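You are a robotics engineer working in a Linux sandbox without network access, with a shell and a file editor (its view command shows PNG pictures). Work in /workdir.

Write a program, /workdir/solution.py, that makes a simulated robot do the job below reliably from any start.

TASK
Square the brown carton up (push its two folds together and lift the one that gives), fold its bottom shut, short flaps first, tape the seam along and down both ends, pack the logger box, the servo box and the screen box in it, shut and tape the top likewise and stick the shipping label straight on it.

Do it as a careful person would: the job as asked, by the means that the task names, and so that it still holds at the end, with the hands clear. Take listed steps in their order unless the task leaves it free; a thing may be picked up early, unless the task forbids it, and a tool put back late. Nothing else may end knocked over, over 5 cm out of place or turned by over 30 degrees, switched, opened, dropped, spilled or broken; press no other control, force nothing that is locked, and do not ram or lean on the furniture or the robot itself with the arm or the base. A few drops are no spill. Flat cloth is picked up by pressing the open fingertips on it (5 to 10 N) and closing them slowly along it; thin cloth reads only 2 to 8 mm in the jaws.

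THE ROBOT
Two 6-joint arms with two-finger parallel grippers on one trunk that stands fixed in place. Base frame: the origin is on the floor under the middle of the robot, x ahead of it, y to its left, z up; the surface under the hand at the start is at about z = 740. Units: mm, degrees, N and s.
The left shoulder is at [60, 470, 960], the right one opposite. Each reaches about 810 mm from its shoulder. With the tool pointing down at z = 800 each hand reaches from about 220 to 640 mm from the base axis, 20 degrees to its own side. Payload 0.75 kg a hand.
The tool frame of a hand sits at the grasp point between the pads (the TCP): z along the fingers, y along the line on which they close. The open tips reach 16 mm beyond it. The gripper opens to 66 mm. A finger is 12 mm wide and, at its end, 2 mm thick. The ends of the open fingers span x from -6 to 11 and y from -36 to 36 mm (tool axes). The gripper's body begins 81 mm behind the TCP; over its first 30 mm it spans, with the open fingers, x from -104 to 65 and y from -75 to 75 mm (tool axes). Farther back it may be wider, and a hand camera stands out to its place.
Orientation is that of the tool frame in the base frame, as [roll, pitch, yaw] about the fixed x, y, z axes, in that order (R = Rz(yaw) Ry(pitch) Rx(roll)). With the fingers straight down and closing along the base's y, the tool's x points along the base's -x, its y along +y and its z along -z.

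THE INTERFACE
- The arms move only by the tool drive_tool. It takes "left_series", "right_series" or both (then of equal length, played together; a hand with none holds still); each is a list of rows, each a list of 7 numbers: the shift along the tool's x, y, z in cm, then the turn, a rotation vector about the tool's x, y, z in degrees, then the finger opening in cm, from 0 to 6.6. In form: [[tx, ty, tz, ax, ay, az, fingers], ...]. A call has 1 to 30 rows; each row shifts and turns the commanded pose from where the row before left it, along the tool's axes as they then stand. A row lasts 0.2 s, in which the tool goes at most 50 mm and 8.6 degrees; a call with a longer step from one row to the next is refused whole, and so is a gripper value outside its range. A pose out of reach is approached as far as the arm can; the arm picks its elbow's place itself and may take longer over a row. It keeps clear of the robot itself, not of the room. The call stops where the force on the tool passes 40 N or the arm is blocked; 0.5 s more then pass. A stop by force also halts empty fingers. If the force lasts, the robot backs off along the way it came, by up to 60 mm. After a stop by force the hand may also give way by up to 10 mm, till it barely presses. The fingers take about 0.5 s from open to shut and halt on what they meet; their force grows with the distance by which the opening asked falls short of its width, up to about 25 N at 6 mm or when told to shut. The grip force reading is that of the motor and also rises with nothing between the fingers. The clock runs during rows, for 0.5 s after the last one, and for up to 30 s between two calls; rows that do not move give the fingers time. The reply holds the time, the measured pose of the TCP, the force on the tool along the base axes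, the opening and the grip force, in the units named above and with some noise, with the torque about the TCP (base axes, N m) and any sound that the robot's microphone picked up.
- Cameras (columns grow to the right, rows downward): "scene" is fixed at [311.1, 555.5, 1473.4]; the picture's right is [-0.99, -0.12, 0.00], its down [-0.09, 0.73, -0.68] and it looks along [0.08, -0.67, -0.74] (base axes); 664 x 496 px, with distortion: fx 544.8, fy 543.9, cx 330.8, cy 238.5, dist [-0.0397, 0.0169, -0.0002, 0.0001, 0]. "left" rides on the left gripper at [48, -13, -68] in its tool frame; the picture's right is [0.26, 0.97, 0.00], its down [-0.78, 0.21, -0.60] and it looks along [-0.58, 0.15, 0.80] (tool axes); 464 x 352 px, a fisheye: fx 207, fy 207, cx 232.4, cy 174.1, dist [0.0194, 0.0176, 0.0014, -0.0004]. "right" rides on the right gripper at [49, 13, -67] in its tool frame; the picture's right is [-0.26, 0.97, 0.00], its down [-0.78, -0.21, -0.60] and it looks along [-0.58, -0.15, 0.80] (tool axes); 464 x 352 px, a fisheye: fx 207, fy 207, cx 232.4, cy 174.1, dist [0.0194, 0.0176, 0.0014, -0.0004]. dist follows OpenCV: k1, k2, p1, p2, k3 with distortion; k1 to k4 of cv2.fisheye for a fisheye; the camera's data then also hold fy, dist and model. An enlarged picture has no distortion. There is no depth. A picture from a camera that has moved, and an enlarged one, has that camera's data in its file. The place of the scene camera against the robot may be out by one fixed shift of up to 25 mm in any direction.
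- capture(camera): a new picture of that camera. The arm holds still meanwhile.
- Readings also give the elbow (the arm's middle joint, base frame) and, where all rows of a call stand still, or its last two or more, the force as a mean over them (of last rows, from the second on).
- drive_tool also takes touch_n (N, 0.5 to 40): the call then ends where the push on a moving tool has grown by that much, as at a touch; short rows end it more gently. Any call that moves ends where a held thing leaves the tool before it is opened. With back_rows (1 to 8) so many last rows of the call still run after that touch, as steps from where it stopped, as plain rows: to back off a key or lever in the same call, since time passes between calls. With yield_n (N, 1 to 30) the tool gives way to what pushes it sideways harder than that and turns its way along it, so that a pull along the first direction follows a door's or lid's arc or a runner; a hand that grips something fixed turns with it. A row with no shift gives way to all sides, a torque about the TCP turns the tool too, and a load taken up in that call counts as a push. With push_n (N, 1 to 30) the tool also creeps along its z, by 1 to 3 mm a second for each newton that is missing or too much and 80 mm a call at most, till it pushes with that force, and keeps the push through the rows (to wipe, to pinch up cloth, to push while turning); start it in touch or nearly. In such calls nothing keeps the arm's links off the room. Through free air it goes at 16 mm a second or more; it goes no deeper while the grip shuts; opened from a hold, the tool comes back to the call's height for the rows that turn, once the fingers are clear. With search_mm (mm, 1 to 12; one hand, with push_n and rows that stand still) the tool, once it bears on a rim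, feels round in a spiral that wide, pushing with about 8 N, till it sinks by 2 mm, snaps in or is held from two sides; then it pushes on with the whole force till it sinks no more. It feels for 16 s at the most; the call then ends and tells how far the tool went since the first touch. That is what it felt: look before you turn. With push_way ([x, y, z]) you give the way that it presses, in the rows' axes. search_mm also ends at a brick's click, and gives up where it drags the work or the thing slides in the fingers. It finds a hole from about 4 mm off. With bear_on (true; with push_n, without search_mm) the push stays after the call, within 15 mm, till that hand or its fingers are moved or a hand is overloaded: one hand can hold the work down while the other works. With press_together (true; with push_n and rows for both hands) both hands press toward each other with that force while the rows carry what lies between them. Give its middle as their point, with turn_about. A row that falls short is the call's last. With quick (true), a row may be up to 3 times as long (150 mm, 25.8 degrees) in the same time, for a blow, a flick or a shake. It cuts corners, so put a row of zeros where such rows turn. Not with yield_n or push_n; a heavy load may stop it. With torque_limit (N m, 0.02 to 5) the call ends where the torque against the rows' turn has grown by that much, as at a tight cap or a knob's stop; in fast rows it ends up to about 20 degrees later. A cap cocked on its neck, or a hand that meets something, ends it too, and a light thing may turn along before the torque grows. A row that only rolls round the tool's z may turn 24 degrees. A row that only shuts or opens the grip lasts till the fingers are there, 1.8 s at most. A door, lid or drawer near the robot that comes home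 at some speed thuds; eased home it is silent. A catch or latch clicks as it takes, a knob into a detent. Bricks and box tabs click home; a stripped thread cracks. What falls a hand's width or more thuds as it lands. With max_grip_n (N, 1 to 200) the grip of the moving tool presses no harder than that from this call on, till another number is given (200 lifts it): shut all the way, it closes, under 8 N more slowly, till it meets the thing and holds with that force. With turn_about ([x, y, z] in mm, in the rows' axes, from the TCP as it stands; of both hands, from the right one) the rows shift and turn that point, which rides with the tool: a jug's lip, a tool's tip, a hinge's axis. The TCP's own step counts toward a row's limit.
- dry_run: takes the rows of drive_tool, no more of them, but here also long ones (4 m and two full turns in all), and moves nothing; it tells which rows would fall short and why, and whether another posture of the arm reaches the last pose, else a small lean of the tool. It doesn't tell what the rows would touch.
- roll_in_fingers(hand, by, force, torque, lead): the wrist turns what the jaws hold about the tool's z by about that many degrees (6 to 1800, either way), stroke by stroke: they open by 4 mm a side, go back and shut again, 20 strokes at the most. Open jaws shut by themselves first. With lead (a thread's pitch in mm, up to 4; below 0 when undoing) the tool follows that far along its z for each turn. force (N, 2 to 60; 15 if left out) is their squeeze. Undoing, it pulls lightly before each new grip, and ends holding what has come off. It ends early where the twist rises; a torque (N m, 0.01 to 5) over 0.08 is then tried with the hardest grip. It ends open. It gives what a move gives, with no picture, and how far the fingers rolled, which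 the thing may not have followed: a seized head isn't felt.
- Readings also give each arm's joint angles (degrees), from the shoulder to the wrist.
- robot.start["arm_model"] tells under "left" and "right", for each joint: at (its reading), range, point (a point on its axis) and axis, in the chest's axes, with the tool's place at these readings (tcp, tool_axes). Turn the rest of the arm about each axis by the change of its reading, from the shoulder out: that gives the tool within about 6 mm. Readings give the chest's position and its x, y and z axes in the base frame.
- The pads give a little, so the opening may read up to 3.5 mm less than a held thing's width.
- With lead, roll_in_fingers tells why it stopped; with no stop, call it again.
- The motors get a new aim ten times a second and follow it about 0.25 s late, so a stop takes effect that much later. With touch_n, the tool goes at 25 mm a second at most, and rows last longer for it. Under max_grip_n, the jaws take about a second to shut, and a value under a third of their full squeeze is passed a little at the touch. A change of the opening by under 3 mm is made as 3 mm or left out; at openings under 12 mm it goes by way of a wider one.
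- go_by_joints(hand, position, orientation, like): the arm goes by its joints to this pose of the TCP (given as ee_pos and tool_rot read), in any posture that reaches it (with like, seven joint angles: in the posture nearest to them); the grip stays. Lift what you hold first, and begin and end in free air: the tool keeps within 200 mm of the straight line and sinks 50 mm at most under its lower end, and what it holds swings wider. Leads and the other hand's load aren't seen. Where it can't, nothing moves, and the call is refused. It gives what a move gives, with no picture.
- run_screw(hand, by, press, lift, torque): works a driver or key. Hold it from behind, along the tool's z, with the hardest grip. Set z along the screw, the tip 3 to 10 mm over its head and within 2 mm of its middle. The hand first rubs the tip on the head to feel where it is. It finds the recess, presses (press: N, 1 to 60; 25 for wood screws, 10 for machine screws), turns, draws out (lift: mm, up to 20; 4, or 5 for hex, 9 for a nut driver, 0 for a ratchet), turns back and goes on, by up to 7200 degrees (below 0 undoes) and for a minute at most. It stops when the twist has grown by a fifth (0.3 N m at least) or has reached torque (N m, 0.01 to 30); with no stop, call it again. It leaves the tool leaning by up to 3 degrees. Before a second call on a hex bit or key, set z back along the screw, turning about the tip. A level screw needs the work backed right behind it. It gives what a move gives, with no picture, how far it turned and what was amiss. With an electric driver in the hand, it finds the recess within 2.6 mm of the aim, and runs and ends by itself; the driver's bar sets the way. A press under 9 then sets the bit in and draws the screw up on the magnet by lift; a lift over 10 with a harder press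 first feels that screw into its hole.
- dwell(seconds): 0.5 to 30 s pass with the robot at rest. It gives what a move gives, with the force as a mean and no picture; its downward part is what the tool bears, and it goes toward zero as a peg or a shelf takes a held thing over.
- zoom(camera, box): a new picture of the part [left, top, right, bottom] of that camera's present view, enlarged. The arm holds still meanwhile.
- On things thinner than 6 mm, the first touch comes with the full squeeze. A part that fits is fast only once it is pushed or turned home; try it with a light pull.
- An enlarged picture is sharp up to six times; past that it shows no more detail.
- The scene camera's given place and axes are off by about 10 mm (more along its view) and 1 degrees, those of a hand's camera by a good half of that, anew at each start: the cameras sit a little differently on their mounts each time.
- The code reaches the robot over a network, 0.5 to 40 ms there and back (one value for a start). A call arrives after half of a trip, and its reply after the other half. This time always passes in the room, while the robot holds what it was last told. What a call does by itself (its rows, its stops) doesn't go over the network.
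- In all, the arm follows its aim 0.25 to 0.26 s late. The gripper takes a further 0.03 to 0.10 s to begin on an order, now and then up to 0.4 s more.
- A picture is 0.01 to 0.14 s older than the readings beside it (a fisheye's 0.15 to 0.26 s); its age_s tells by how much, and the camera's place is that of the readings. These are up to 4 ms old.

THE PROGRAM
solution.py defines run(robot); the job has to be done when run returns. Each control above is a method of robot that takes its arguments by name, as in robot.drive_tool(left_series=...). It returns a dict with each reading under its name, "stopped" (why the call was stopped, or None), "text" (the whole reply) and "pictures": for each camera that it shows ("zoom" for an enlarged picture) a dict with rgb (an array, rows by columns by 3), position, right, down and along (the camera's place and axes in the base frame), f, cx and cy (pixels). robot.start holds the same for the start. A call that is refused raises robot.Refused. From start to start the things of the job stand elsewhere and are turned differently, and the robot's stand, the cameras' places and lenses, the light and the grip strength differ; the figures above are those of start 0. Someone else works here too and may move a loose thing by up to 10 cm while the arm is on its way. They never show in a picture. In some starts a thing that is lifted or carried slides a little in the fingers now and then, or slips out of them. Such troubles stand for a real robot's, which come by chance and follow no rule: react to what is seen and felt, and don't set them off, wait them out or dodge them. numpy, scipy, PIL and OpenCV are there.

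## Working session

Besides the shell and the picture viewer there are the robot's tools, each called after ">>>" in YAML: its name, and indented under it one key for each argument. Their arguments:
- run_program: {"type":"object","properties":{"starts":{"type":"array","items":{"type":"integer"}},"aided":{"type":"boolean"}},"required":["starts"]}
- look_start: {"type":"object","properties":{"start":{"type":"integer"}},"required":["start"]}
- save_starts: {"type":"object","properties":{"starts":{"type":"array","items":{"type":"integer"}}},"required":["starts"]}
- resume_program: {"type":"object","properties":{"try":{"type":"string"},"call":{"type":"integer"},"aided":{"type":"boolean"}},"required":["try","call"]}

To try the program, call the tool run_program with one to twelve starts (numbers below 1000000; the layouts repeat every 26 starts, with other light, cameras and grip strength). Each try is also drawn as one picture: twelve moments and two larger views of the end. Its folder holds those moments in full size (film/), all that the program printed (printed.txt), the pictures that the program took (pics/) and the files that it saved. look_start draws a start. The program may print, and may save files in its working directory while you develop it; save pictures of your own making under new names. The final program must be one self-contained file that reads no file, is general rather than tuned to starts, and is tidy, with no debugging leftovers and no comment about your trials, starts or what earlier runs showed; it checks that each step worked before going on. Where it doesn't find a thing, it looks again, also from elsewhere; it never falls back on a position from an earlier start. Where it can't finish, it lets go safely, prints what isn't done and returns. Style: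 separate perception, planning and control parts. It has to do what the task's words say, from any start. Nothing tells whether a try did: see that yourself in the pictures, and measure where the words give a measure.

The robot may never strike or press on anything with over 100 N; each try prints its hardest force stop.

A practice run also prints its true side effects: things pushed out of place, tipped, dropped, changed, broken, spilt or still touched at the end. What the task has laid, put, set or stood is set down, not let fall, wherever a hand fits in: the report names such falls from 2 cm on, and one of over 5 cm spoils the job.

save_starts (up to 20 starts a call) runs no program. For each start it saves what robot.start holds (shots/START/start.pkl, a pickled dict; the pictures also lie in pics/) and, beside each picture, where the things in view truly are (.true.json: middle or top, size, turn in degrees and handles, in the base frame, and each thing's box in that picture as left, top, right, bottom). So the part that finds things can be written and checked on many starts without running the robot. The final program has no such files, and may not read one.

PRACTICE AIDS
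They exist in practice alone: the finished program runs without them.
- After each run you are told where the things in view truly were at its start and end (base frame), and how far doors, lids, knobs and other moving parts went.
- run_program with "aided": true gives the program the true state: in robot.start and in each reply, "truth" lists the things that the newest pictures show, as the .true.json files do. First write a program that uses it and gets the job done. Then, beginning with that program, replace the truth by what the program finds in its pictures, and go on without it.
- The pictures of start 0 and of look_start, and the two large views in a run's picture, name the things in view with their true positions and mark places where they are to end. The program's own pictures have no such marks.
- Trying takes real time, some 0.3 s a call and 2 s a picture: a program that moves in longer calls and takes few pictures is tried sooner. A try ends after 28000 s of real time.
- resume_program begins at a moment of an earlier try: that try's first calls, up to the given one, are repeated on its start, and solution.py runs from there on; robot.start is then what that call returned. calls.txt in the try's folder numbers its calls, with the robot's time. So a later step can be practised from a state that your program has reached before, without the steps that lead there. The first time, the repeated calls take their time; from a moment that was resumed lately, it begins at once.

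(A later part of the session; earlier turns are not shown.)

```bash
cd /workdir && sed -n 200,500p dev/see.py; cat dev/sdbg2.py
```

```text
    def first(offset):
        t = first_hits(view.pose.p, view.eye.rays(uv + out * offset) @ view.pose.R.T, centres, frames, halves)
        return np.where(np.isfinite(t.min(0)), t.argmin(0), -1)
    out[first(.1) == block] *= -1
    kinds = np.array([*names, ''])
    keep = (first(-.1) == block) & (kinds[first(.1)] != kinds[block]) & (kinds[first(2.5)] != kinds[block])
    return block[keep], place[keep], uv[keep], out[keep]


def edges(view, kinds, uv, out, reach):
    """How far along out each colour truly ends (pixels), and whether that could be told."""
    s = np.arange(-reach - 4, reach + 4.1, .5)
    line = uv[:, None] + out[:, None] * s[:, None]
    inside = np.zeros(line.shape[:2])
    for kind in set(kinds):
        inside[kinds == kind] = view.read(view.masks[kind], line[kinds == kind])
    share, free = uniform_filter1d(inside, 5), uniform_filter1d(view.read(view.free, line), 9)
    score = share[:, 4:-12] * (1 - share[:, 12:-4]) * (free[:, 8:-8] > .99)
    best = (score * (1 - .3 * (s[8:-8] / reach) ** 2)).argmax(1)
    rows = np.arange(len(uv))
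    offset, good = s[8:-8][best], score[rows, best] > .6
    for _ in range(2):
        near = uv[:, None] + out[:, None] * (offset[:, None] + np.linspace(-2.5, 2.5, 11))[..., None]
        profile = np.stack([view.read(view.rgb[..., c], near) for c in range(3)], -1)
        contrast = profile[:, :2].mean(1) - profile[:, -2:].mean(1)
        mix = np.einsum('nkc,nc->nk', profile - profile[:, -2:].mean(1, keepdims=True), contrast) / (np.sum(contrast ** 2, 1, keepdims=True) + 1e-9)
        offset = offset + np.clip(np.clip(mix, 0, 1)[:, 1:-1].sum(1) * .5 - 2.25, -1.5, 1.5)
    return offset, good & (np.linalg.norm(contrast, axis=1) > .06)


SLOP = vec(.5, .5, .5, .1, .1, .1)
ARM_SPREAD, MOUNT_SPREAD = vec(.6, .6, .6, 2, 1.2, 4, 2.5, 2.5, 2.5, .5, .5), vec(6, 6, 8, .6, .6, .6)


def fit(views, things, reaches, calibrate=False, slop=SLOP, around=(), doubt=1):
    """Bring the things' outlines onto the pictures' edges; gives for each thing the share of its outline that was found."""
    hiding = [(*t.blocks()[:3], ['dark'] * len(t.blocks()[3])) for t in around]
    eyes = list(dict.fromkeys(v.eye for v in views)) if calibrate else []
    groups = [(t, 'state', t.spread * doubt) for t in things] + [(v, 'slop', slop) for v in views]
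    groups += [g for e in eyes for g in ((e.arm, 'errors', ARM_SPREAD), (e, 'shift', MOUNT_SPREAD))]
    ends = np.cumsum([len(g[2]) for g in groups])
    span = {g[0]: slice(end - len(g[2]), end) for g, end in zip(groups, ends)}
    spread = np.concatenate([g[2] for g in groups]) + 1e-6
    x = np.concatenate([getattr(owner, name) for owner, name, _ in groups])
    prior = np.where(np.arange(len(x)) < ends[len(things) - 1], x, 0)
    for reach in reaches:
        parts = [t.blocks() for t in things] + hiding
        centres, frames, halves = (np.concatenate([p[k] for p in parts]) for k in range(3))
        names, owner = np.concatenate([p[3] for p in parts]), np.concatenate([[k] * len(p[3]) for k, p in enumerate(parts)])
        first = np.cumsum([0] + [len(p[3]) for p in parts])
        moves = [(k, span[t].start + i, *(a - b for a, b in zip(t.blocks(np.eye(len(t.state))[i] * .01)[:2], parts[k])))
                 for k, t in enumerate(things) for i in np.flatnonzero(t.spread)]
        rows, errors, whose, tried = [], [], [], np.zeros(len(things))
        for v in views:
            block, place, uv, out = outline(v, centres, frames, halves, names)
            tried += np.bincount(owner[block], minlength=len(things))
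            if not len(block):
                continue
            offset, good = edges(v, names[block], uv, out, reach)
            block, place, uv, out = block[good], place[good], uv[good], out[good]
            points = centres[block] + np.einsum('nij,nj->ni', frames[block], place)
            slope = np.stack([((v.pixels(points + d * .1) - uv) * out).sum(1) * 10 for d in np.eye(3)], 1)
            J = np.zeros((len(block), len(x)))
            for k, column, shift, swing in moves:
                mine = owner[block] == k
                b = block[mine] - first[k]
                J[mine, column] = ((shift[b] + np.einsum('nij,nj->ni', swing[b], place[mine])) * slope[mine]).sum(1) * 100
            camera = -np.c_[slope, np.radians(np.cross(points - v.pose.p, slope))]
            J[:, span[v]] = camera
            if calibrate:
                J[:, span[v.eye]] = np.c_[camera[:, :3] @ v.tool.R, camera[:, 3:] @ v.tool.R]
                turns = camera @ np.c_[np.radians(np.cross(v.dirs, v.pose.p - v.points)), v.dirs].T
                J[:, span[v.eye.arm]] = np.c_[turns[:, :6], camera[:, :3], turns[:, 6:]]
            rows.append(J), errors.append(offset[good]), whose.append(owner[block])
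        if not rows:
            return np.zeros(len(things))
        J, error, whose = np.vstack(rows), np.concatenate(errors), np.concatenate(whose)
        step = np.zeros(len(x))
        for scale in (reach / 2, reach / 4, reach / 6):
            weight = 1 / (1 + ((error - J @ step) / max(scale, .4)) ** 2) / max(scale, .6) ** 2
            normal = J.T @ (J * weight[:, None]) + np.diag(spread ** -2)
            step = np.linalg.solve(normal, J.T @ (error * weight) + (prior - x) / spread ** 2)
        x = x + step
        for item, name, _ in groups:
            setattr(item, name, x[span[item]])
        for v in views:
            v.place()
    fit.last = dict(normal=normal - np.diag(spread ** -2), error=error - J @ step, cov=np.linalg.inv(normal), span=span, whose=whose, tried=tried) #dbg
    return np.bincount(whose[np.abs(error - J @ step) < 1], minlength=len(things)) / np.maximum(tried, 12)


ROLLER = vec(142, -51, 0)


def disc(z, radius, height, colour):
    return [(Pose((38, 9.1, z), turn(Z * a)), vec(radius * .985, radius * .195, height / 2), colour) for a in np.arange(0, 180, 22.5)]


def gun_parts(frame):
    parts = [(Pose((-86.8, -17, 0)), vec(63.2, 10.7, 13.3), 'red'), (Pose((-86.8, -17, 0)), vec(63.2, 6.4, 17.6), 'red'),
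             *disc(-.8, 54.1, 48.4, 'roll'), *disc(24.1, 38.3, 1, 'red'), (Pose(ROLLER), vec(11, 11, 25), 'dark')]
    return [(frame @ pose, half, colour) for pose, half, colour in parts]


def gun_shape(state):
    return gun_parts(stand(state, TABLE + 29))


def held_gun_shape(tool, expected, state):
    """The gun in the hand: state is its shift and turn from the expected pose, in the tool's axes."""
    return gun_parts(tool @ Pose().nudged(state) @ expected)


def label_shape(state):
    frame = stand(state, TABLE + 75)
    return [(frame, vec(57, 38, .3), 'white'), (frame @ Pose((26, 0, -38)), vec(59, 60, 37), 'dark')]


def loose_label_shape(frame, state):
    """The label off its feeder: shift and turn of the place where it is pinched, and the droop at each third of its length."""
    pose, parts = frame @ stand(state, 0) @ Pose(-17 * X), []
    for droop in (0, *state[3:]):
        pose = pose @ Pose(R=turn(Y * droop)) @ Pose(38 * X)
        parts.append((pose @ Pose(-19 * X), vec(19, 38, .3), 'white'))
    return parts


GRID = np.stack(np.meshgrid(np.arange(60, 820, 4.), np.arange(-760, 760, 4.), indexing='ij'), -1)


def solid(mask, convex):
    """The mask without the holes that print leaves in it."""
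    mask = cv2.morphologyEx(mask.astype(np.uint8), cv2.MORPH_CLOSE, np.ones((5, 5)))
    for contour in cv2.findContours(mask, cv2.RETR_EXTERNAL, cv2.CHAIN_APPROX_SIMPLE)[0]:
        if cv2.contourArea(contour) < 8000:
            cv2.fillPoly(mask, [cv2.convexHull(contour) if convex else contour], 1)
    return mask


def search(views, thing, taken=()):
    """Likely states of a thing, best first, from where its colour fills all views at the height of its top."""
    centres, frames, halves, names = Thing(thing.shape, np.r_[0, 0, 0, thing.state[3:]], thing.spread).blocks()
    points = np.dstack([GRID, np.full(GRID.shape[:2], thing.level)])
    hits, seen = np.zeros((2, *GRID.shape[:2]), np.float32)
    for v in views:
        uv = v.pixels(points)
        sight = v.pose.p - points
        free = v.read(v.free, uv) * (sight[..., 2] / np.linalg.norm(sight, axis=2)) ** 3
        hits += free * v.read(solid(v.masks[names[0]], names[0] in ('teal', 'blue')), uv)
        seen += free
    filled = (hits / (seen + .05)) ** 2
    for block in taken:
        filled[depth(points.reshape(-1, 3), block).reshape(filled.shape) < 4] = 0
    corners = centres[:, None] + np.einsum('bij,bkj->bki', frames, halves[:, None] * np.array(list(np.ndindex(2, 2, 2))) * 2 - halves[:, None])
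    corners, found = corners[np.array(names) == names[0]], []
    size = int(np.abs(corners[..., :2]).max() * 1.5 / 4) + 8
    for angle in thing.turns:
        inside = np.zeros((2 * size + 1,) * 2, np.uint8)
        for part in corners @ turn(Z * angle).T:
            cv2.fillConvexPoly(inside, cv2.convexHull(np.int32(np.round(part[:, 1::-1] / 4 + size))), 1)
        rim = cv2.dilate(inside, np.ones((9, 9))) - inside
        score = cv2.filter2D(filled, -1, inside / inside.sum() - rim / rim.sum(), borderType=cv2.BORDER_CONSTANT)
        at = np.unravel_index(score.argmax(), score.shape)
        found.append((score[at], np.r_[GRID[at], angle, thing.state[3:]]))
    return [state for _, state in sorted(found, key=lambda f: -f[0])]


def overlay(views, carton):
    """Move the carton and its flaps till its silhouette covers the card that the views show; gives the misfit that is left."""
    spots = [np.argwhere(v.free[::7, ::7])[:, ::-1] * 7. for v in views]
    sights = [(v.pose.p, v.eye.rays(uv) @ v.pose.R.T, v.read(v.masks['card'], uv) > .5) for v, uv in zip(views, spots)]

    def misfit(state):
        blocks = carton.blocks(state - carton.state)[:3]
        return sum(np.sum(np.isfinite(first_hits(origin, rays, *blocks).min(0)) != card) for origin, rays, card in sights)
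    steps = np.diag((80, 80, 25, 40) if len(carton.state) == 4 else (80, 80, 25, 0, 40, 40, 40, 40))
    least = misfit(carton.state)
    for scale, count in ((1, 3), (.5, 3), (1, 8), (.5, 8), (.25, 8), (.12, 8), (.06, 8)):
        before = np.inf
        while least < before:
            before = least
            for step in (sign * scale * s for s in steps[:count] if s.any() for sign in (1, -1)):
                state = carton.state + step
                state[3:] = np.clip(state[3:], 2.5 * (len(state) == 4), 94)
                if (tried := misfit(state)) < least - 2:
                    least, carton.state = tried, state
    return least


def clutter(views, known):
    """For each place of the grid, the distance to the nearest one that shows neither bare table nor a known block."""
    points = np.dstack([GRID, np.full(GRID.shape[:2], TABLE)])
    bare = np.zeros(GRID.shape[:2], bool)
    for v in views:
        uv = v.pixels(points)
        bare |= v.read(v.free & cv2.erode(v.masks['table'].astype(np.uint8), np.ones((3, 3))), uv) > .99
    for pose, half in known:
        bare |= depth(points.reshape(-1, 3), (pose, half + 80 * Z)).reshape(bare.shape) < 15
    return 4 * cv2.distanceTransform(cv2.morphologyEx(bare.astype(np.uint8), cv2.MORPH_CLOSE, np.ones((6, 6))), cv2.DIST_L2, 3)


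def heaps(clutter):
    """Blocks over the larger things within reach that are no part of the job."""
    taken = cv2.morphologyEx((clutter == 0).astype(np.uint8), cv2.MORPH_OPEN, np.ones((9, 9)))
    return [(Pose((*GRID[i + row + rows // 2, 95 + column + columns // 2], TABLE)), vec(2 * rows, 2 * columns, 70))
            for i in range(54, 166, 14) for column, row, columns, rows, _ in cv2.connectedComponentsWithStats(taken[i:i + 14, 95:-35])[2][1:]]


def taped(views, top):
    """For each millimetre up the near end, along the seam and down the far end: 1 for tape, -1 for bare card, 0 if unseen."""
    s, x = np.meshgrid(np.arange(-170., 171), (-46, -38, -12, 12, 38, 46))
    down = np.maximum(np.abs(s) - 113.5, 0)
    points = top.at(np.dstack([x, np.clip(s, -113.5, 113.5), 1.75 - down]))
    outward = np.where(down[..., None] > 0, np.sign(s)[..., None] * top.R[:, 1], Z)
    votes = np.zeros(s.shape[1])
    for v in views:
        sight, uv = v.pose.p - points, v.pixels(points)
        facing = (outward * sight).sum(2) / np.linalg.norm(sight, axis=2) * v.read(v.free, uv)
        pale = v.read(v.rgb[..., 2], uv) / (v.read(v.rgb[..., 0], uv) + .01)
        votes += np.where(pale[2:4].max(0) < .65 * np.median(pale[[0, 1, 4, 5]], 0), 1, -1) * np.maximum(facing.min(0) - .15, 0)
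    return np.sign(uniform_filter1d(votes, 5).round(2))


BOXES = {'logger box': (vec(120, 55, 40), 'teal'), 'servo box': (vec(75, 50, 34), 'blue'), 'screen box': (vec(80, 50, 30), 'lit')}
SURE, PLAIN = .45, .65


class Scene:
    """The things of the job, and where they were last seen."""

    def __init__(self):
        spread = (20, 20, 10)
        self.things = {'carton': Thing(lying_carton, (0, 0, 0, 2.5), (*spread, .1), TABLE + 6, range(-170, -9, 5)),
                       'label': Thing(label_shape, (0, 0, 0), spread, TABLE + 75, range(-60, 61, 10)),
                       'tape gun': Thing(gun_shape, (0, 0, 0), spread, TABLE + 50, range(0, 360, 10))}
        self.things.update({name: lying_box(name) for name in BOXES})
        self.known, self.heaps = set(), []

    def __getitem__(self, name):
        return self.things[name]

    def __setitem__(self, name, thing):
        self.things[name] = thing

    def others(self, *names):
        return [t for n, t in self.things.items() if n in self.known and n not in names]

    def blocks(self, *but):
        return self.heaps + [b[:2] for t in self.others(*but) for b in t.shape(t.state)]

    def survey(self, views):
        """Find all things, and with their help the errors of the arms and the cameras; gives the names of those not found."""
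        eyes = dict.fromkeys(v.eye for v in views)
        for eye in eyes:
            eye.balance([v for v in views if v.eye is eye])
        self.known, self.heaps = set(), []
        carton = self['carton']
        carton.state = search(views, carton)[0]
        if fit(views, [carton], (30, 25, 20, 12, 8, 5, 3), True, 2 * SLOP)[0] > SURE:
            for v in views:
                v.cover()
            for name in self.things:
                self.find(name, views)
            fit(views, self.others(), (3, 2, 2), True)
            self.clutter = clutter(views, self.blocks())
            self.heaps = heaps(self.clutter)
        return [n for n in self.things if n not in self.known]

    def bare(self, points, margin=35):
        """Whether these places are well away from the table's edge and from all that is no part of the job."""
        return map_coordinates(self.clutter, ((points[:, :2] - GRID[0, 0]) / 4).T, order=0).min() > margin

    def track(self, name, views, reaches=(6, 4, 3, 2), start=None, doubt=1, sure=SURE):
        """Fit a thing from where it is believed to be; True if the pictures bear the result out."""
        thing = self[name]
        before, thing.state = thing.state, thing.state if start is None else start
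        thing.share = fit(views, [thing], reaches, around=self.others(name), doubt=doubt)[0]
        if thing.share < sure:
            thing.state = before
            return False
        self.known.add(name)
        return True

    def find(self, name, views):
        """Search the whole table for a thing; a box that is not plainly seen may lie on another one, on its side or on its end."""
        others = [] if name == 'carton' else [(pose, half + 40 * Z) for pose, half in self.blocks(name, 'carton')[len(self.heaps):]]
        models = [(lying_box(name) if name in BOXES else self[name], others, 0)]
        if name in BOXES:
            models += [(lying_box(name, foot=self[n].level + 2), [], .1) for n in BOXES if n in self.known - {name}]
            models += [(lying_box(name, order=order), others, .1) for order in ((0, 2, 1), (1, 2, 0))]
        best, merit = None, SURE
        for model, taken, doubt in models:
            for state in search(views, model, taken)[:3] if merit < PLAIN else ():
                thing = Thing(model.shape, state, model.spread, model.level, model.turns)
                thing.share = fit(views, [thing], (10, 6, 4, 3, 2), around=self.others(name))[0]
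                if thing.share - doubt > merit:
                    best, merit = thing, thing.share - doubt
        if best:
            self[name] = best
            self.known.add(name)
        return best is not None
from har import *
from sdbg import draw, sheet, classes
def load(run,upto=None,fresh=False):
    d=glob.glob(f'/workdir/runs/{run}')[0]; eyes=pickle.load(open(d+'/eyes.pkl','rb')) if os.path.exists(d+'/eyes.pkl') else pickle.load(open(sorted(glob.glob(d+'/state_*.pkl'))[0],'rb'))['eyes']; out=[]
    if fresh:
        for e in eyes.values(): e.shift=np.zeros(6); e.arm.errors=np.zeros(11); e.gain=np.ones(3)
    with open(d+'/views.pkl','rb') as f:
        while True:
            try: r=pickle.load(f)
            except EOFError: break
            if upto and r['n']>upto: break
            e=eyes[r['side']]; e.arm.q,e.arm.gap=r['q'],r['gap']; v=View(e,cv2.imdecode(r['raw'],1),r['other']); v.n,v.truth,v.things=r['n'],r['truth'],{n:Thing(*t) for n,t in r['things'].items()}; out.append(v)
    return eyes,out
```

```bash
cd /workdir && sed -n 1,330p dev/job2.py
```

```text
from ways import *
from itertools import chain as chained
from contextlib import suppress

SOLE = vec(0, -43, 0)
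WALL_FORCE = 6.5
WIDE = (14, 10, 6, 4, 3, 2)


class Worker(Control):
    """The two hands with their cameras."""

    def __init__(self, robot):
        super().__init__(robot)
        self.eyes = {s: Eye(self[s], robot.start['pictures'][s]) for s in SIDES}
        self.scene = Scene()
        self.held = {s: () for s in SIDES}
        self.overview = []

    def obstacles(self):
        wall = min(-600, self.scene['tape gun'].state[1] - 140)
        return [*ROOM, *self.scene.blocks(), (Pose((0, wall - 300, 1000)), vec(1500, 300, 1000)),
                (Pose((500, 0, TABLE)), vec(1000, 1500, 40 if self.scene.known else 80))]

    def body(self, side):
        return balls(side, self[side].q + self[side].offset, self.held[side])

    def travel(self, side, end):
        """Go to these joint angles round all that is known."""
        for _ in range(3):
            q = self[side].q + self[side].offset
            vias = [q, *route(side, q, end, self.obstacles(), self.body(OTHER[side]), self.held[side])]
            if all(self.jump(side, q, bool(self.held[side])) for a, b in zip(vias, vias[1:]) for q in hops(side, a, b)):
                return
        raise Failed(f'the {side} arm is blocked')

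    def fingers(self, wait=3, most=200, **grip):
        self.move(dict.fromkeys(grip), grip=grip, wait=wait, max_grip_n=most)

    def enter(self, side, path, grip=None, **choice):
        """Go to the first pose of path by the joints, in the posture that suits the whole path."""
        room, joints = posture(side, path, **choice)
        self.log('enter', side, round(room), *joints[:1]) #dbg
        if room < 0:
            raise Failed(f'the {side} hand cannot reach {path[-1].p.round()}')
        if grip is not None and grip != self[side].grip:
            self.fingers(0, **{side: grip})
        self.travel(side, joints[0])

    def park(self, *sides, aside=400):
        for s in sides:
            q = ik(s, Pose((300, SIGN[s] * aside, 1000), DOWN), NATURAL)
            if np.abs(q - self[s].q).max() > 10:
                self.travel(s, q)

    def ease(self, *sides):
        for s in sides:
            self[s].ease()

    def look(self, side):
        self.call('dwell', seconds=.5)
        return View(self.eyes[side], self.call('capture', camera=side)['pictures'][side]['rgb'], self.body(OTHER[side]))

    def look_from(self, side, target, bearing, distance=320, dip=55, slew=0):
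        """A view of the target from about that bearing, in a list; the list is empty if there is no such place for the hand."""
        for off, more in product((0, 15, -15, 30, -30), (0, -10)):
            room, joints = posture(side, [lookout(side, target, bearing + off, distance, dip + more, slew)], NATURAL)
            if room > 3 and clearance(balls(side, joints[0], self.held[side]), self.obstacles(), self.body(OTHER[side])) > 35:
                self.travel(side, joints[0])
                return [self.look(side)]
        return []

    def look_over(self, sides=SIDES, poses=dict.fromkeys(SIDES, ())):
        """Views of the whole table, with one arm out of the way at a time."""
        views = []
        for s in sides:
            self.park(*set(sides) - {s})
            for q in poses[s]:
                self.travel(s, vec(*q))
                views.append(self.look(s))
            for x, y, way in PATCHES[s]:
                views += self.look_from(s, vec(x, y, TABLE), way, 340, 60)
        self.park('right')
        return views

    def locate(self, name, sides=SIDES):
        """Look for a thing where it was, then all over the table."""
        thing = self.scene[name]
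        target = vec(*thing.state[:2], TABLE)
        side = min(sides, key=lambda s: norm(target - shoulder(s)))
        self.park(*set(sides) - {side})
        views = self.look_from(side, target, bearing(side, target))
        seen = views and (self.scene.track(name, views, sure=PLAIN) or self.scene.find(name, views))
        if not (seen and self.scene[name].share > PLAIN or self.scene.find(name, views + self.look_over(sides)) or seen):
            raise Failed(f'the {name} is not to be found')

    def review(self):
        """Look over the table and follow up what has been moved; True if all stands as believed."""
        views = self.look_over()
        moved = [name for name in sorted(self.scene.known - {'carton'}) if not self.scene.track(name, views, doubt=.1)]
        self.log('review', moved, *(f'{t.share:.2f}' for t in self.scene.others('carton'))) #dbg
        for name in moved:
            self.locate(name)
        return not moved

    def still_there(self, name, *sides, **options):
        """Whether the hands, from where they are, see the thing about where it was."""
        before = self.scene[name].state
        seen = self.scene.track(name, [self.look(s) for s in sides], **options)
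        self.compare(name) #dbg
        return seen and np.abs(self.scene[name].state - before)[:3].max() < 6

    def carton_views(self, way):
        target = self.scene['carton'].blocks()[0].mean(0)
        return [view for s in SIDES for view in self.look_from(s, target, -SIGN[s] * way, 380, 45)]

    def locate_carton(self, *instead, afresh=False):
        """Measure the carton from both sides. Where it is not as believed, seek it farther off, and in the other attitudes given."""
        for attempt in range(4):
            views = []
            for way in (65, 20):
                views += self.carton_views(way)
                if views and not afresh and self.scene.track('carton', views, WIDE, sure=.6):
                    self.compare('carton') #dbg
                    return
            self.compare('carton') #dbg
            views += self.look_over() if attempt > 1 else []
            instead = list(dict.fromkeys((self.scene['carton'], *instead)))
            self.scene['carton'], afresh = min(instead, key=partial(overlay, views)), False
            self.log('overlaid', self.scene['carton'].level, self.scene['carton'].state) #dbg
        raise Failed('the carton is not to be found')

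    def back_off(self, side, *ways):
        """Move a hand back along its fingers and up, in the first of these ways that is within reach."""
        arm = self[side]
        arm.ease()
        for back, up in ways:
            with suppress(Failed):
                return self.move({side: [pose := arm.pose - arm.pose.R[:, 2] * back, pose + Z * up]}, speed=60)


class Job(Worker):
    def __init__(self, robot):
        super().__init__(robot)
        self.gun = self.gun_home = self.label = None

    def steps(self):
        return [('finding the things', self.survey), ('making room', self.make_room), ('squaring the carton', self.square),
                ('standing the carton up', self.stand_up), *self.closing('bottom'),
                ('turning the carton on its end', self.upend), ('turning the carton on its bottom', self.turn_over),
                ('bringing the carton before the robot', lambda: self.carry(desk(self.opening().p[2]))),
                *((f'packing the {name}', partial(self.pack, name)) for name in BOXES), *self.closing('top'),
                ('laying the label on', self.lay_label), ('pressing the label down', self.press_label)]

    def closing(self, end):
        return [(f'folding the short {end} flaps', self.fold_flaps), (f'shutting and taping the {end}', self.seal)]

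    def attempt(self, step):
        """Do a step; after a failure get clear, see how the carton stands and try again. Gives the last failure, or None."""
        failure = None
        for _ in range(4):
            try:
                if failure:
                    self.get_clear()
                    if 'carton' in self.scene.known:
                        self.locate_carton(afresh=True)
                return step()
            except Failed as error:
                failure = error
                self.log('RETRY', error) #dbg
        return failure

    def get_clear(self):
        """Take the hands off the work, and put the tape gun back."""
        if self.holds_gun():
            self.back_off('right', (0, 90), (0, 50))
            self.back_off('left', (0, 70))
            self.park('left')
            self.return_gun()
        self.gun = None
        for side in SIDES:
            arm = self[side]
            if not (side == 'right' and self.label):
                if arm.grip == 0 and arm.gap > 15:
                    self.set_down(side)
                arm.load, self.held[side] = (0, Z), ()
                self.fingers(**{side: min(66, arm.gap + 10)})
            if arm.pose.p[2] < 1020:
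                self.back_off(side, (40, 70), (0, 70), (40, 0))
        self.park(*SIDES)

    def set_down(self, side):
        """Lower a hand till what it holds bears on something."""
        with suppress(Failed):
            self.move({side: self[side].goal + Z * (TABLE + 20 - self[side].goal.p[2])}, speed=25, touch_n=10)

    def work(self):
        """Do the steps in their order; gives the names of those that are not done."""
        steps = self.steps()
        for done, (name, step) in enumerate(steps):
            if failure := self.attempt(step):
                self.give_up()
                return [f'{name} ({failure})'] + [name for name, _ in steps[done + 1:]]
        return []

    def give_up(self):
        """Get clear; what cannot be put back is set down where it is."""
        with suppress(Failed):
            self.get_clear()
        if self.label:
            self.set_down('right')
        self.gun = self.label = None
        with suppress(Failed):
            self.get_clear()

    def survey(self):
        self.fingers(0, left=66, right=66)
        self.overview += self.look_over(SIDES, SURVEY)
        missing = self.scene.survey(self.overview)
        self.keep('survey', self.overview) #dbg
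        for n in self.scene.things: self.compare(n) #dbg
        if missing:
            self.scene.known.clear()
            raise Failed(f'the {missing[0]} is not to be found')

    def box(self, name):
        return self.scene[name].shape(self.scene[name].state)[-1][0]

    def size(self, name):
        return self.scene[name].blocks()[2][-1] * 2

    def fallen(self, name):
        return self.size(name)[2] > BOXES[name][0][2]

    def carry_box(self, name, way):
        """Take a box and set it down as planned; False if it had moved or got away."""
        side, size, arm = way.side, way.size, self[way.side]
        planned = self.box(name)
        self.park(OTHER[side])
        self.enter(side, way.rise, 66)
        if not self.still_there(name, side):
            return False
        take, (above, put) = self.box(name) @ planned.inv() @ way.rise[1], way.descent
        self.move({side: take - take.R[:, 2] * 25})
        self.trim(side)
        if self.move({side: take}, speed=50):
            self.trim(side)
            self.show('at box', side) #dbg
            self.fingers(7, GRIP[name], **{side: 0})
            self.log('gap', arm.gap, arm.squeeze) #dbg
        holding = lambda: abs(arm.gap - size[1]) < 8 and arm.grip == 0
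        if holding():
            arm.load = (.1, 20 * Z)
            self.move({side: take + (way.rise[2].p - way.rise[1].p)}, speed=100)
            for before, q in zip(way.swing, way.swing[1:]):
                if holding() and norm(q - before) > 1 and not any(self.jump(side, q, True) for _ in range(3)):
                    raise Failed(f'the {side} arm is blocked')
        placed = holding()
        if placed:
            self.trim(side, tol=2)
            self.in_hand(name, side) #dbg
            self.move({side: put + Z * 15}, speed=80)
            self.trim(side, free=[Z], tries=1)
            self.move({side: put}, speed=40)
            self.show('put', side) #dbg
            placed = holding()
            self.scene[name].state = flat(way.end)
        arm.load = (0, Z)
        self.fingers(**{side: min(66, size[1] + 9)})
        self.move({side: [put + Z * 30, above] if placed else arm.goal + Z * 40}, speed=100)
        return placed

    def drag(self, name, side, path, gap):
        """Press the fingertips on a thing and draw it along the table."""
        thing = self.scene[name]
        planned = stand(thing.state)
        self.park(OTHER[side])
        self.enter(side, path, gap)
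        if self.still_there(name, side):
            _, press, end = (p + (stand(thing.state).p - planned.p) for p in path)
            self.move({side: press + Z * 15}, speed=80)
            self.trim(side)
            self.move({side: press}, push={side: (-6 * Z, TIP)}, speed=30, wait=1, relax=False)
            self.show('pressed', side) #dbg
            self.move({side: end}, push={side: (unit(end.p - press.p) * (4 if name in BOXES else 7) - 6 * Z, TIP)}, speed=40, relax=False)
            self.show('dragged', side); self.log('   shift', end.p - press.p) #dbg
            thing.state[:2] += (self[side].pose.p - press.p)[:2]
            self.back_off(side, (0, 70))

    def tip_box(self, name, side, path):
        """Lay a box that stands on its side or end flat again."""
        planned = self.box(name)
        self.park(OTHER[side])
        self.enter(side, path, 60)
        if self.still_there(name, side):
            _, take, *leaning, away = (self.box(name) @ planned.inv() @ p for p in path)
            self.move({side: take - take.R[:, 2] * 25})
            self.trim(side)
            self.move({side: take}, speed=50)
            self.fingers(7, 10, **{side: 0})
            self.move({side: leaning}, speed=40)
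            self.show('leaning', side) #dbg
            self.fingers(**{side: 60})
            self.move({side: [away, away + Z * 50]}, speed=40)

    def shift_box(self, names, reserved):
        """Make the best move that there is for one of these boxes; False if there is none."""
        scene, flat_ones = self.scene, [n for n in names if not self.fallen(n)]
        carton = scene.blocks(*(n for n in scene.things if n != 'carton'))
        moves = chained(((n, self.tip_box, plan_tipping(self.size(n), self.box(n), scene.blocks(n))) for n in names if self.fallen(n)),
                        ((n, None, plan_staging(n, self.box(n), scene.blocks(n, 'carton'), carton, reserved, scene.bare)) for n in flat_ones),
                        ((n, self.drag, plan_dragging(n, self.box(n), scene.blocks(n), scene.bare)) for n in flat_ones),
                        ((n, None, plan_drawing(n, self.box(n), scene.blocks(n), scene.bare)) for n in flat_ones))
        for name, action, way in (move for move in moves if move[2]):
            if action: self.log('push', name, way[0], action.__name__, self.scene[name].state) #dbg
            else: self.log('stage', name, way.side, way.end.p, 'off', way.grasp.p[0], 'h', way.height, 'room', way.room, 'tilt', np.degrees(np.arccos(-way.rise[1].R[2, 2])), len(way.swing)) #dbg
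            if action:
                action(name, *way)
            if action or not (self.carry_box(name, way) and self.still_there(name, way.side)):
                self.locate(name)
                self.compare(name) #dbg
            return True
        self.log('left', names) #dbg
        return False

    def stage(self, astray, reserved):
        """Bring the boxes that are astray, or do not lie flat on the table, to places from which they can be packed."""
        for _ in range(10):
            if not self.shift_box([n for n in BOXES if n in self.scene.known and (astray(n) or self.box(n).p[2] > TABLE + 22)], reserved):
                return
```

```bash
cd /workdir && sed -n 330,640p dev/job2.py
```

```text
                return

    def make_room(self):
        """Clear the boxes from the middle of the table and bring the flat carton there."""
        carton = self.scene['carton']
        within = lambda name, blocks: clearance(footprint(name, self.box(name)), blocks) < 0
        slid = False
        for _ in range(7):
            start = stand(carton.state)
            if norm(start.p - FLAT.p) < 25 and abs(carton.state[2] + 90) < 8:
                break
            reserved = WORK + [(p @ Pose((35, 0, 0)), vec(270, 125, 100)) for p in slide_way(start, FLAT)]
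            self.stage(lambda n: within(n, reserved), reserved)
            room, grips = plan_slide(start, ROOM[1:] + self.scene.blocks('carton'))
            slid = norm(start.p - FLAT.p) < 60 or (room > 21 and not slid)
            self.log('slide', slid, room) #dbg
            self.slide(start, grips) if slid else self.drag('carton', *plan_towing(start))
            self.locate_carton()
        else:
            raise Failed('the flat carton does not come to the middle')
        for _ in range(3):
            self.stage(lambda n: within(n, WORK) or not plan_packing(n, self.box(n), desk(833), self.scene.blocks(n, 'carton')), WORK)
            if self.review():
                break

    def slide(self, start, grips):
        """Clamp the flat carton between its folds and carry it just above the table."""
        self.log('grips', grips['left'].p, grips['left'].R[:, 2], grips['right'].p, grips['right'].R[:, 0]) #dbg
        hands = lambda carton, out=0: {s: carton @ (grips[s] - X * SIGN[s] * out) for s in SIDES}
        way, end = [p + Z * 8 for p in filled(slide_way(start, FLAT))], FLAT + Z * 3
        self.park(*SIDES)
        for s in SIDES:
            self.enter(s, [hands(start, 8)[s] + Z * 70] + [hands(p)[s] for p in way], 0)
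        if not self.still_there('carton', *SIDES):
            return
        start = stand(self.scene['carton'].state)
        self.move({s: p + Z * 12 for s, p in hands(start, 8).items()}, speed=80)
        self.trim(*SIDES)
        self.move(hands(start, 6), speed=30)
        self.trim(*SIDES, tol=1)
        self.show('beside') #dbg
        press = lambda poses: {s: ([p.R[:, 0] * SIGN[s] * 8 for p in poses], TIP) for s in SIDES}
        self.move(hands(start), speed=20)
        self.move(hands(start), push=press([start]), wait=2)
        self.show('clamped') #dbg
        self.move({s: [hands(p)[s] for p in way] for s in SIDES}, push=press(way), speed=70, spin=15)
        self.show('carried') #dbg
        self.move(hands(end), speed=30)
        self.scene['carton'].state = vec(*end.p[:2], -90, 2.5)
        self.ease(*SIDES)
        self.move(hands(end))
        self.move({s: [p + Z * 3, p + Z * 80] for s, p in hands(end, 15).items()}, speed=80)

    def square(self):
        carton = self.scene['carton']
        for height in (7.5, 6, 9, 5):
            if carton.state[3] > 80:
                return
            carton.state[3], carton.spread[3] = 2.5, .1
            self.make_room()
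            self.push_folds(height)
            carton.spread[3] = 10
            self.locate_carton()
        if carton.state[3] < 80:
            raise Failed('the folds do not give')

    def push_folds(self, height):
        """Push the folds together, lift the right one and lead it over until the creases keep the carton square."""
        left, right, carton = self['left'], self['right'], self.scene['carton']
        self.park(*SIDES)
        for s in SIDES:
            self.enter(s, [stand(carton.state) @ fold_tips(s, 10, z, -12) for z in (80, 0)], 0)
        if not self.still_there('carton', *SIDES):
            return
        frame = stand(carton.state)
        u, v = frame.R[:, 0], frame.R[:, 1]
        tips = lambda z: {s: frame @ fold_tips(s, out, z, -12) for s, out in (('left', 5), ('right', 14))}
        self.move(tips(12), speed=80)
        self.trim(*SIDES)
        self.move(tips(-2), speed=30)
        height += right.pose.at(0, 0, 16)[2] - TABLE
        self.log('tip on table', left.pose.at(0, 0, 16)[2] - TABLE, right.pose.at(0, 0, 16)[2] - TABLE) #dbg
        self.move({'right': frame @ fold_tips('right', 6, height, -12)}, speed=30)
        self.trim('right', tol=.6)
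        for out in range(-1, -60, -3):
            for arm in (left, right):
                arm.fix[:3] -= .5 * v * (arm.error[:3] @ v)
            right.fix[2] -= .5 * right.error[2]
            self.move({'right': frame @ fold_tips('right', out, height, -12), 'left': left.goal + u * 1.5 * (out < -9)}, speed=30, relax=False)
            if (right.force - left.force) @ u > 43:
                break
        self.show(f'pushed {out}'); self.flaps() #dbg
        self.move({'right': right.goal + Z * 24}, speed=15, relax=False)
        self.show('lifted'); self.flaps() #dbg
        tip = right.pose.at(0, 0, 16)
        hinge = tip - Z * (tip[2] - TABLE - 4.5) - u * np.sqrt(150 ** 2 - (tip[2] - TABLE - 4.5) ** 2)

        def arc(angle, r=142):
            tilt = np.interp(angle, (90, 140), (47, 22))
            return finger(hinge + r * (u * cosd(angle) + Z * sind(angle)), axes(-u * sind(tilt) - Z * cosd(tilt), x=-v))
        def lead(angles):
            for angle in angles:
                right.fix[:3] -= .4 * v * (right.error[:3] @ v)
                self.move({'right': arc(angle)}, speed=50, relax=False)
        self.ease(*SIDES)
        stop = left.pose - Z * 2
        for angle, force in ((18, 12), (28, 9), (40, 4), (52, 0)):
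            self.move({'right': arc(angle), 'left': stop}, push={s: (SIGN[s] * force * u, TIP) for s in SIDES}, speed=30, relax=False)
            self.show(angle); self.flaps() #dbg
        lead((66, 80, 95))
        self.show('upright'); self.flaps() #dbg
        self.move({'left': [stop - u * 15 + Z * 15, stop - u * 140 + Z * 220]})
        lead((108, 120, 130, 138))
        self.show('over'); self.flaps() #dbg
        self.call('dwell', seconds=20)
        self.move({'right': [arc(a, min(143 + (138 - a) * .7, 175)) for a in range(130, 55, -10)]}, speed=60)
        self.move({'right': right.goal + Z * 60})
        carton.state = vec(*(hinge - 110 * u + 12 * v)[:2], carton.state[2], 92)

    def clamp_carry(self, start, end, wall, point, grip, roll):
        """Clamp the carton between the fingertips of both hands on the walls at +-wall, and set it down as end says."""
        up = start.R[2] * cosd(roll) + end.R[2] * sind(roll)
        out = {s: unit(wall) * SIGN[s] * np.sign(end.R[1] @ wall) for s in SIDES}
        grips = {s: finger(point + out[s] * (norm(wall) + 1), axes(-out[s] * cosd(8) - up * sind(8), x=-up)) for s in SIDES}
        hands = lambda carton, gap=0: {s: carton @ (grips[s] + out[s] * gap) for s in SIDES}
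        way = [start + Z * 30] + [start.toward(end, k / 8) + Z * (30 + 25 * sind(180 * k / 8)) for k in range(1, 9)]
        press = lambda poses: {s: ([-p.R @ out[s] * 10 for p in poses], TIP) for s in SIDES}
        for s in SIDES:
            self.enter(s, [hands(start, 45)[s] + Z * 60] + [hands(p)[s] for p in (start, *way, end)], grip)
        self.move(hands(start, 14))
        self.trim(*SIDES)
        self.move(hands(start), speed=30)
        self.move(hands(start), push=press([start]), wait=2)
        self.show('clamped') #dbg
        self.move({s: [hands(p)[s] for p in way] for s in SIDES}, push=press(way), speed=100)
        self.show('up') #dbg
        self.move(hands(end), speed=40)
        self.ease(*SIDES)
        self.move(hands(end))
        self.move(hands(end, 25), speed=80)
        self.move({s: self[s].goal + Z * 90 for s in SIDES})

    def quarter_turn(self, after, *clamping):
        """Turn the carton so that it stands as the model after does, unless it already stands so."""
        before = self.scene['carton']
        if before.level != after.level:
            self.clamp_carry(*clamping)
            self.scene['carton'] = after
            self.locate_carton(before)
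        if self.scene['carton'].level != after.level:
            raise Failed('the carton slips back')

    def stand_up(self):
        state, end = self.scene['carton'].state, Pose(desk(TABLE + 120.5).p, UPRIGHT)
        start = stand(state, TABLE + BOARD) @ Pose(vec(cosd(state[3]), 0, sind(state[3])) * 75)
        self.quarter_turn(standing_carton(UPRIGHT, end.p[2], 0, (*end.p[:2], 0, 90, 0, 0, 0, 0)), start, end, 113.5 * X, vec(0, 0, 25), 66, 45)

    def upend(self):
        self.locate_carton()
        end = stand(TURNING, TABLE + 113.5) @ Pose(R=turn(-90 * X))
        after = standing_carton(turn(-90 * X) @ UPRIGHT, end.p[2], 0, (*TURNING, 90, 90, 90, 90, 90))
        self.quarter_turn(after, self.opening() - Z * 45.5, end, 78.5 * X, vec(0, -20, 22), 46, 15)

    def turn_over(self):
        start = stand(self.scene['carton'].state, TABLE + 113.5) @ Pose(R=turn(-90 * X))
        end = stand(TURNING, TABLE + 47.3) @ Pose(R=turn(180 * X))
        self.quarter_turn(standing_carton(UPRIGHT, end.p[2], 90, (*TURNING, 90, 0, 0, 0, 0)), start, end, 78.5 * X, vec(0, 0, -25), 40, 45)

    def opening(self):
        """Frame in the middle of the upper creases: x toward the far long wall, y along the seam."""
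        carton = self.scene['carton']
        return stand(carton.state, carton.level + 45.5)

    def approach(self, paths, grip):
        """Bring the hands to the start of their paths, given in the opening's frame, and see that the carton is still there."""
        for sure in (SURE, .38, .3):
            for s, path in paths.items():
                self.enter(s, [self.opening() @ p for p in path], grip[s])
            if self.still_there('carton', *paths, doubt=.1, sure=sure):
                return self.opening()
            self.locate_carton()
        raise Failed('the carton does not stay in its place')

    def fold_flaps(self):
        """Fold the short flaps, and the near long flap over them so that it keeps them down."""
        carton = self.scene['carton']
        if carton.state[4] > 33:
            return
        self.carry(desk(self.opening().p[2]), 2.5)
        hand = lambda s, *step: pinch(s, max(0, carton.state[4] - 3), *step)
        top = self.approach({s: [hand(s, 160, 56, 110, 32, 38, 66)] + [hand(s, *p) for p in PINCH] for s in SIDES}, dict.fromkeys(SIDES, 66))
        self.move({s: [top @ hand(s, 160, 56, 70, 32, 38, 66), top @ hand(s, *PINCH[0])] for s in SIDES})
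        self.trim(*SIDES)
        for step in PINCH[1:]:
            if not self.follow({s: [top @ hand(s, *step)] for s in SIDES}, speed=60, grip=dict.fromkeys(SIDES, step[5])):
                raise Failed('the short flaps jam')
            if step[0] in (85, 63, 60, 56, 52): self.show(step[0]); self.flaps() #dbg
        press = lambda angle, lift=0: top @ iron(flap_point(-1, angle, a=25) + Z * lift, 20, 23)
        self.leave_pinch('left', top)
        carton.state[4:] = 40, 85, 0, 85
        self.enter('left', [press(39, 80) + top.R[:, 1] * 130, press(39, 30), press(39), press(90)], 66)
        self.move({'left': [press(39, 30), press(39, 10)]})
        self.trim('left')
        self.move({'left': press(41)}, push={'left': (-7 * Z, SOLE)}, speed=30, relax=False)
        self.show('held'); self.flaps() #dbg
        self.leave_pinch('right', top)
        self.follow({'left': [press(angle) for angle in range(50, 91, 10)]}, speed=60)
        self.show('ironed'); self.flaps() #dbg
        self.call('dwell', seconds=15)
        self.ease('left')
        self.move({'left': [press(70), press(55), press(45, 10), press(45, 60)]}, speed=50)
        self.move({'left': press(45, 100) + top.R[:, 1] * 130})
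        carton.state[4:] = 48, 80, 0, 80
        self.locate_carton()
        if carton.state[4] < 33:
            raise Failed('the flaps do not stay down')

    def leave_pinch(self, side, top):
        """Open round the inner finger, lift that clear of both flaps and draw it out along the seam."""
        arm, out = self[side], SIGN[side] * top.R[:, 1]
        arm.ease()
        opening = np.sign(arm.pose.R[2, 1])
        pose = arm.pose + arm.pose.R[:, 1] * opening * 20 + top.R @ vec(3, 0, 3)
        self.move({side: pose}, grip={side: 56}, speed=50, wait=1)
        pose = pose.turned(-3 * top.R[:, 1], pose.at(0, -28 * opening, 16)) + top.R @ vec(12, 0, 13)
        self.move({side: pose}, speed=60)
        self.show('unpinched ' + side) #dbg
        self.trim(side, tol=2.5, tries=4)
        self.move({side: [pose + out * 80, pose + out * 120 + Z * 10, pose + out * 140 + Z * 95]}, speed=100)

    def carry(self, end, slack=1):
        """Move the carton till its opening is at end: by its far flap while that stands, else between both hands."""
        carton = self.scene['carton']
        for _ in range(4):
            miss, shut = self.opening().minus(end), carton.state[6] > 15
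            if max(norm(miss[:3]) / 8, abs(miss[5]) / 3) < (2.5 if shut else slack):
                return
            if shut:
                self.clamp_carry(self.opening() - Z * 45.5, end - Z * 45.5, 78.5 * X, vec(0, 0, 25), 40, 0)
            else:
                self.carry_by_flap(end, 10 if self.scene.known & set(BOXES) else 4)
            carton.state[:3] = flat(end)
            self.locate_carton()
        raise Failed('the carton does not come to its place')

    def carry_by_flap(self, end, lift):
        arm = self['right']
        path, grasp = plan_carry(self.opening(), end, lift)
        self.park('left')
        top = self.approach({'right': [self.opening().inv() @ p for p in path]}, {'right': 36})
        path, grasp = plan_carry(top, end, lift)
        self.move({'right': path[1] + Z * 45})
        self.trim('right')
        self.move({'right': path[1]}, speed=80)
        self.trim('right')
        self.fingers(5, right=1)
        self.log('pinched', arm.gap, arm.squeeze) #dbg
        arm.load = (.09, grasp.local(-45 * Z))
        self.move({'right': path[2:-1]}, speed=80)
        self.trim('right', free=[Z])
        arm.load = (0, Z)
        self.move({'right': path[-1]}, speed=40)
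        self.fingers(right=30)
        self.move({'right': path[-1] + Z * 80}, speed=100)

    def seal(self):
        """Shut the long flaps, tape them, and see that the tape runs all along the seam and down both ends."""
        if self.scene['carton'].state[6] > 75 and self.tape_holds():
            return
        self.carry(bench(self.opening().p[2]))
        self.shut_long_flaps()
        self.take_gun()
        self.save('gun%d' % self.n) #dbg
        self.tape(50 if self.opening().p[2] > 870 else 42)
        self.return_gun()
        if not self.tape_holds():
            raise Failed('the tape does not stick all along')

    def shut_long_flaps(self):
        """Fold both long flaps down and leave the left hand on them."""
        upright = axes(-Z, x=-Y)
        pin = lambda angle, off=0: finger(flap_point(-1, angle, 55, -50, off), across(40), -2)
        hook = lambda angle, off=0: finger(flap_point(1, angle, 59, 80, off), upright, 18 * upright[0, 1])
        top = self.approach({'left': [pin(45, 20) + Z * 100, pin(45), pin(90), weight(-45, -50)], 'right': [hook(0, 10) + Z * 100, hook(0), hook(45), hook(90)]},
                            {'left': 0, 'right': 36})
        near, far = self.scene['carton'].state[[4, 6]]
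        self.move({'left': top @ pin(min(near, 45), 14), 'right': top @ hook(0, 10) + Z * 30})
        self.trim(*SIDES)
        self.follow({'left': [top @ pin(angle) for angle in range(45, 91, 15)]}, speed=40)
        self.move({'left': None}, push={'left': (-8 * Z, TIP)}, wait=1, relax=False)
        self.show('pinned'); self.flaps() #dbg
        self.move({'right': top @ hook(0, 10)}, speed=60)
        self.follow({'right': [top @ hook(angle) for angle in range(0, 91, 10)]}, speed=50)
        self.move({'right': None}, push={'right': (-8 * Z, TIP)}, wait=1, relax=False)
        self.show('both'); self.flaps() #dbg
        self.ease('left')
        self.move({'left': top @ pin(90, 30)}, speed=60)
        self.move({'left': top @ weight(-120, -50, 25)}, grip={'left': 66}, speed=100)
        self.weigh_down(top, -50)
        self.ease('right')
        self.move({'right': [self['right'].goal + Z * 40, self['right'].goal + Z * 130 + top.R[:, 0] * 90]}, speed=80)
        self.scene['carton'].state[4:] = 90
        self.show('left only'); self.flaps() #dbg
        self.scene.track('carton', self.look_from('right', top.p, 20, 300, 55), doubt=.3)
        self.compare('carton') #dbg

    def weigh_down(self, top, a):
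        self.move({'left': top @ weight(-45, a, 15)}, speed=100)
        self.trim('left')
        self.move({'left': top @ weight(-45, a)}, speed=30, relax=False)
        self.move({'left': None}, push={'left': (-20 * Z, RAIL)}, wait=1, relax=False)
```

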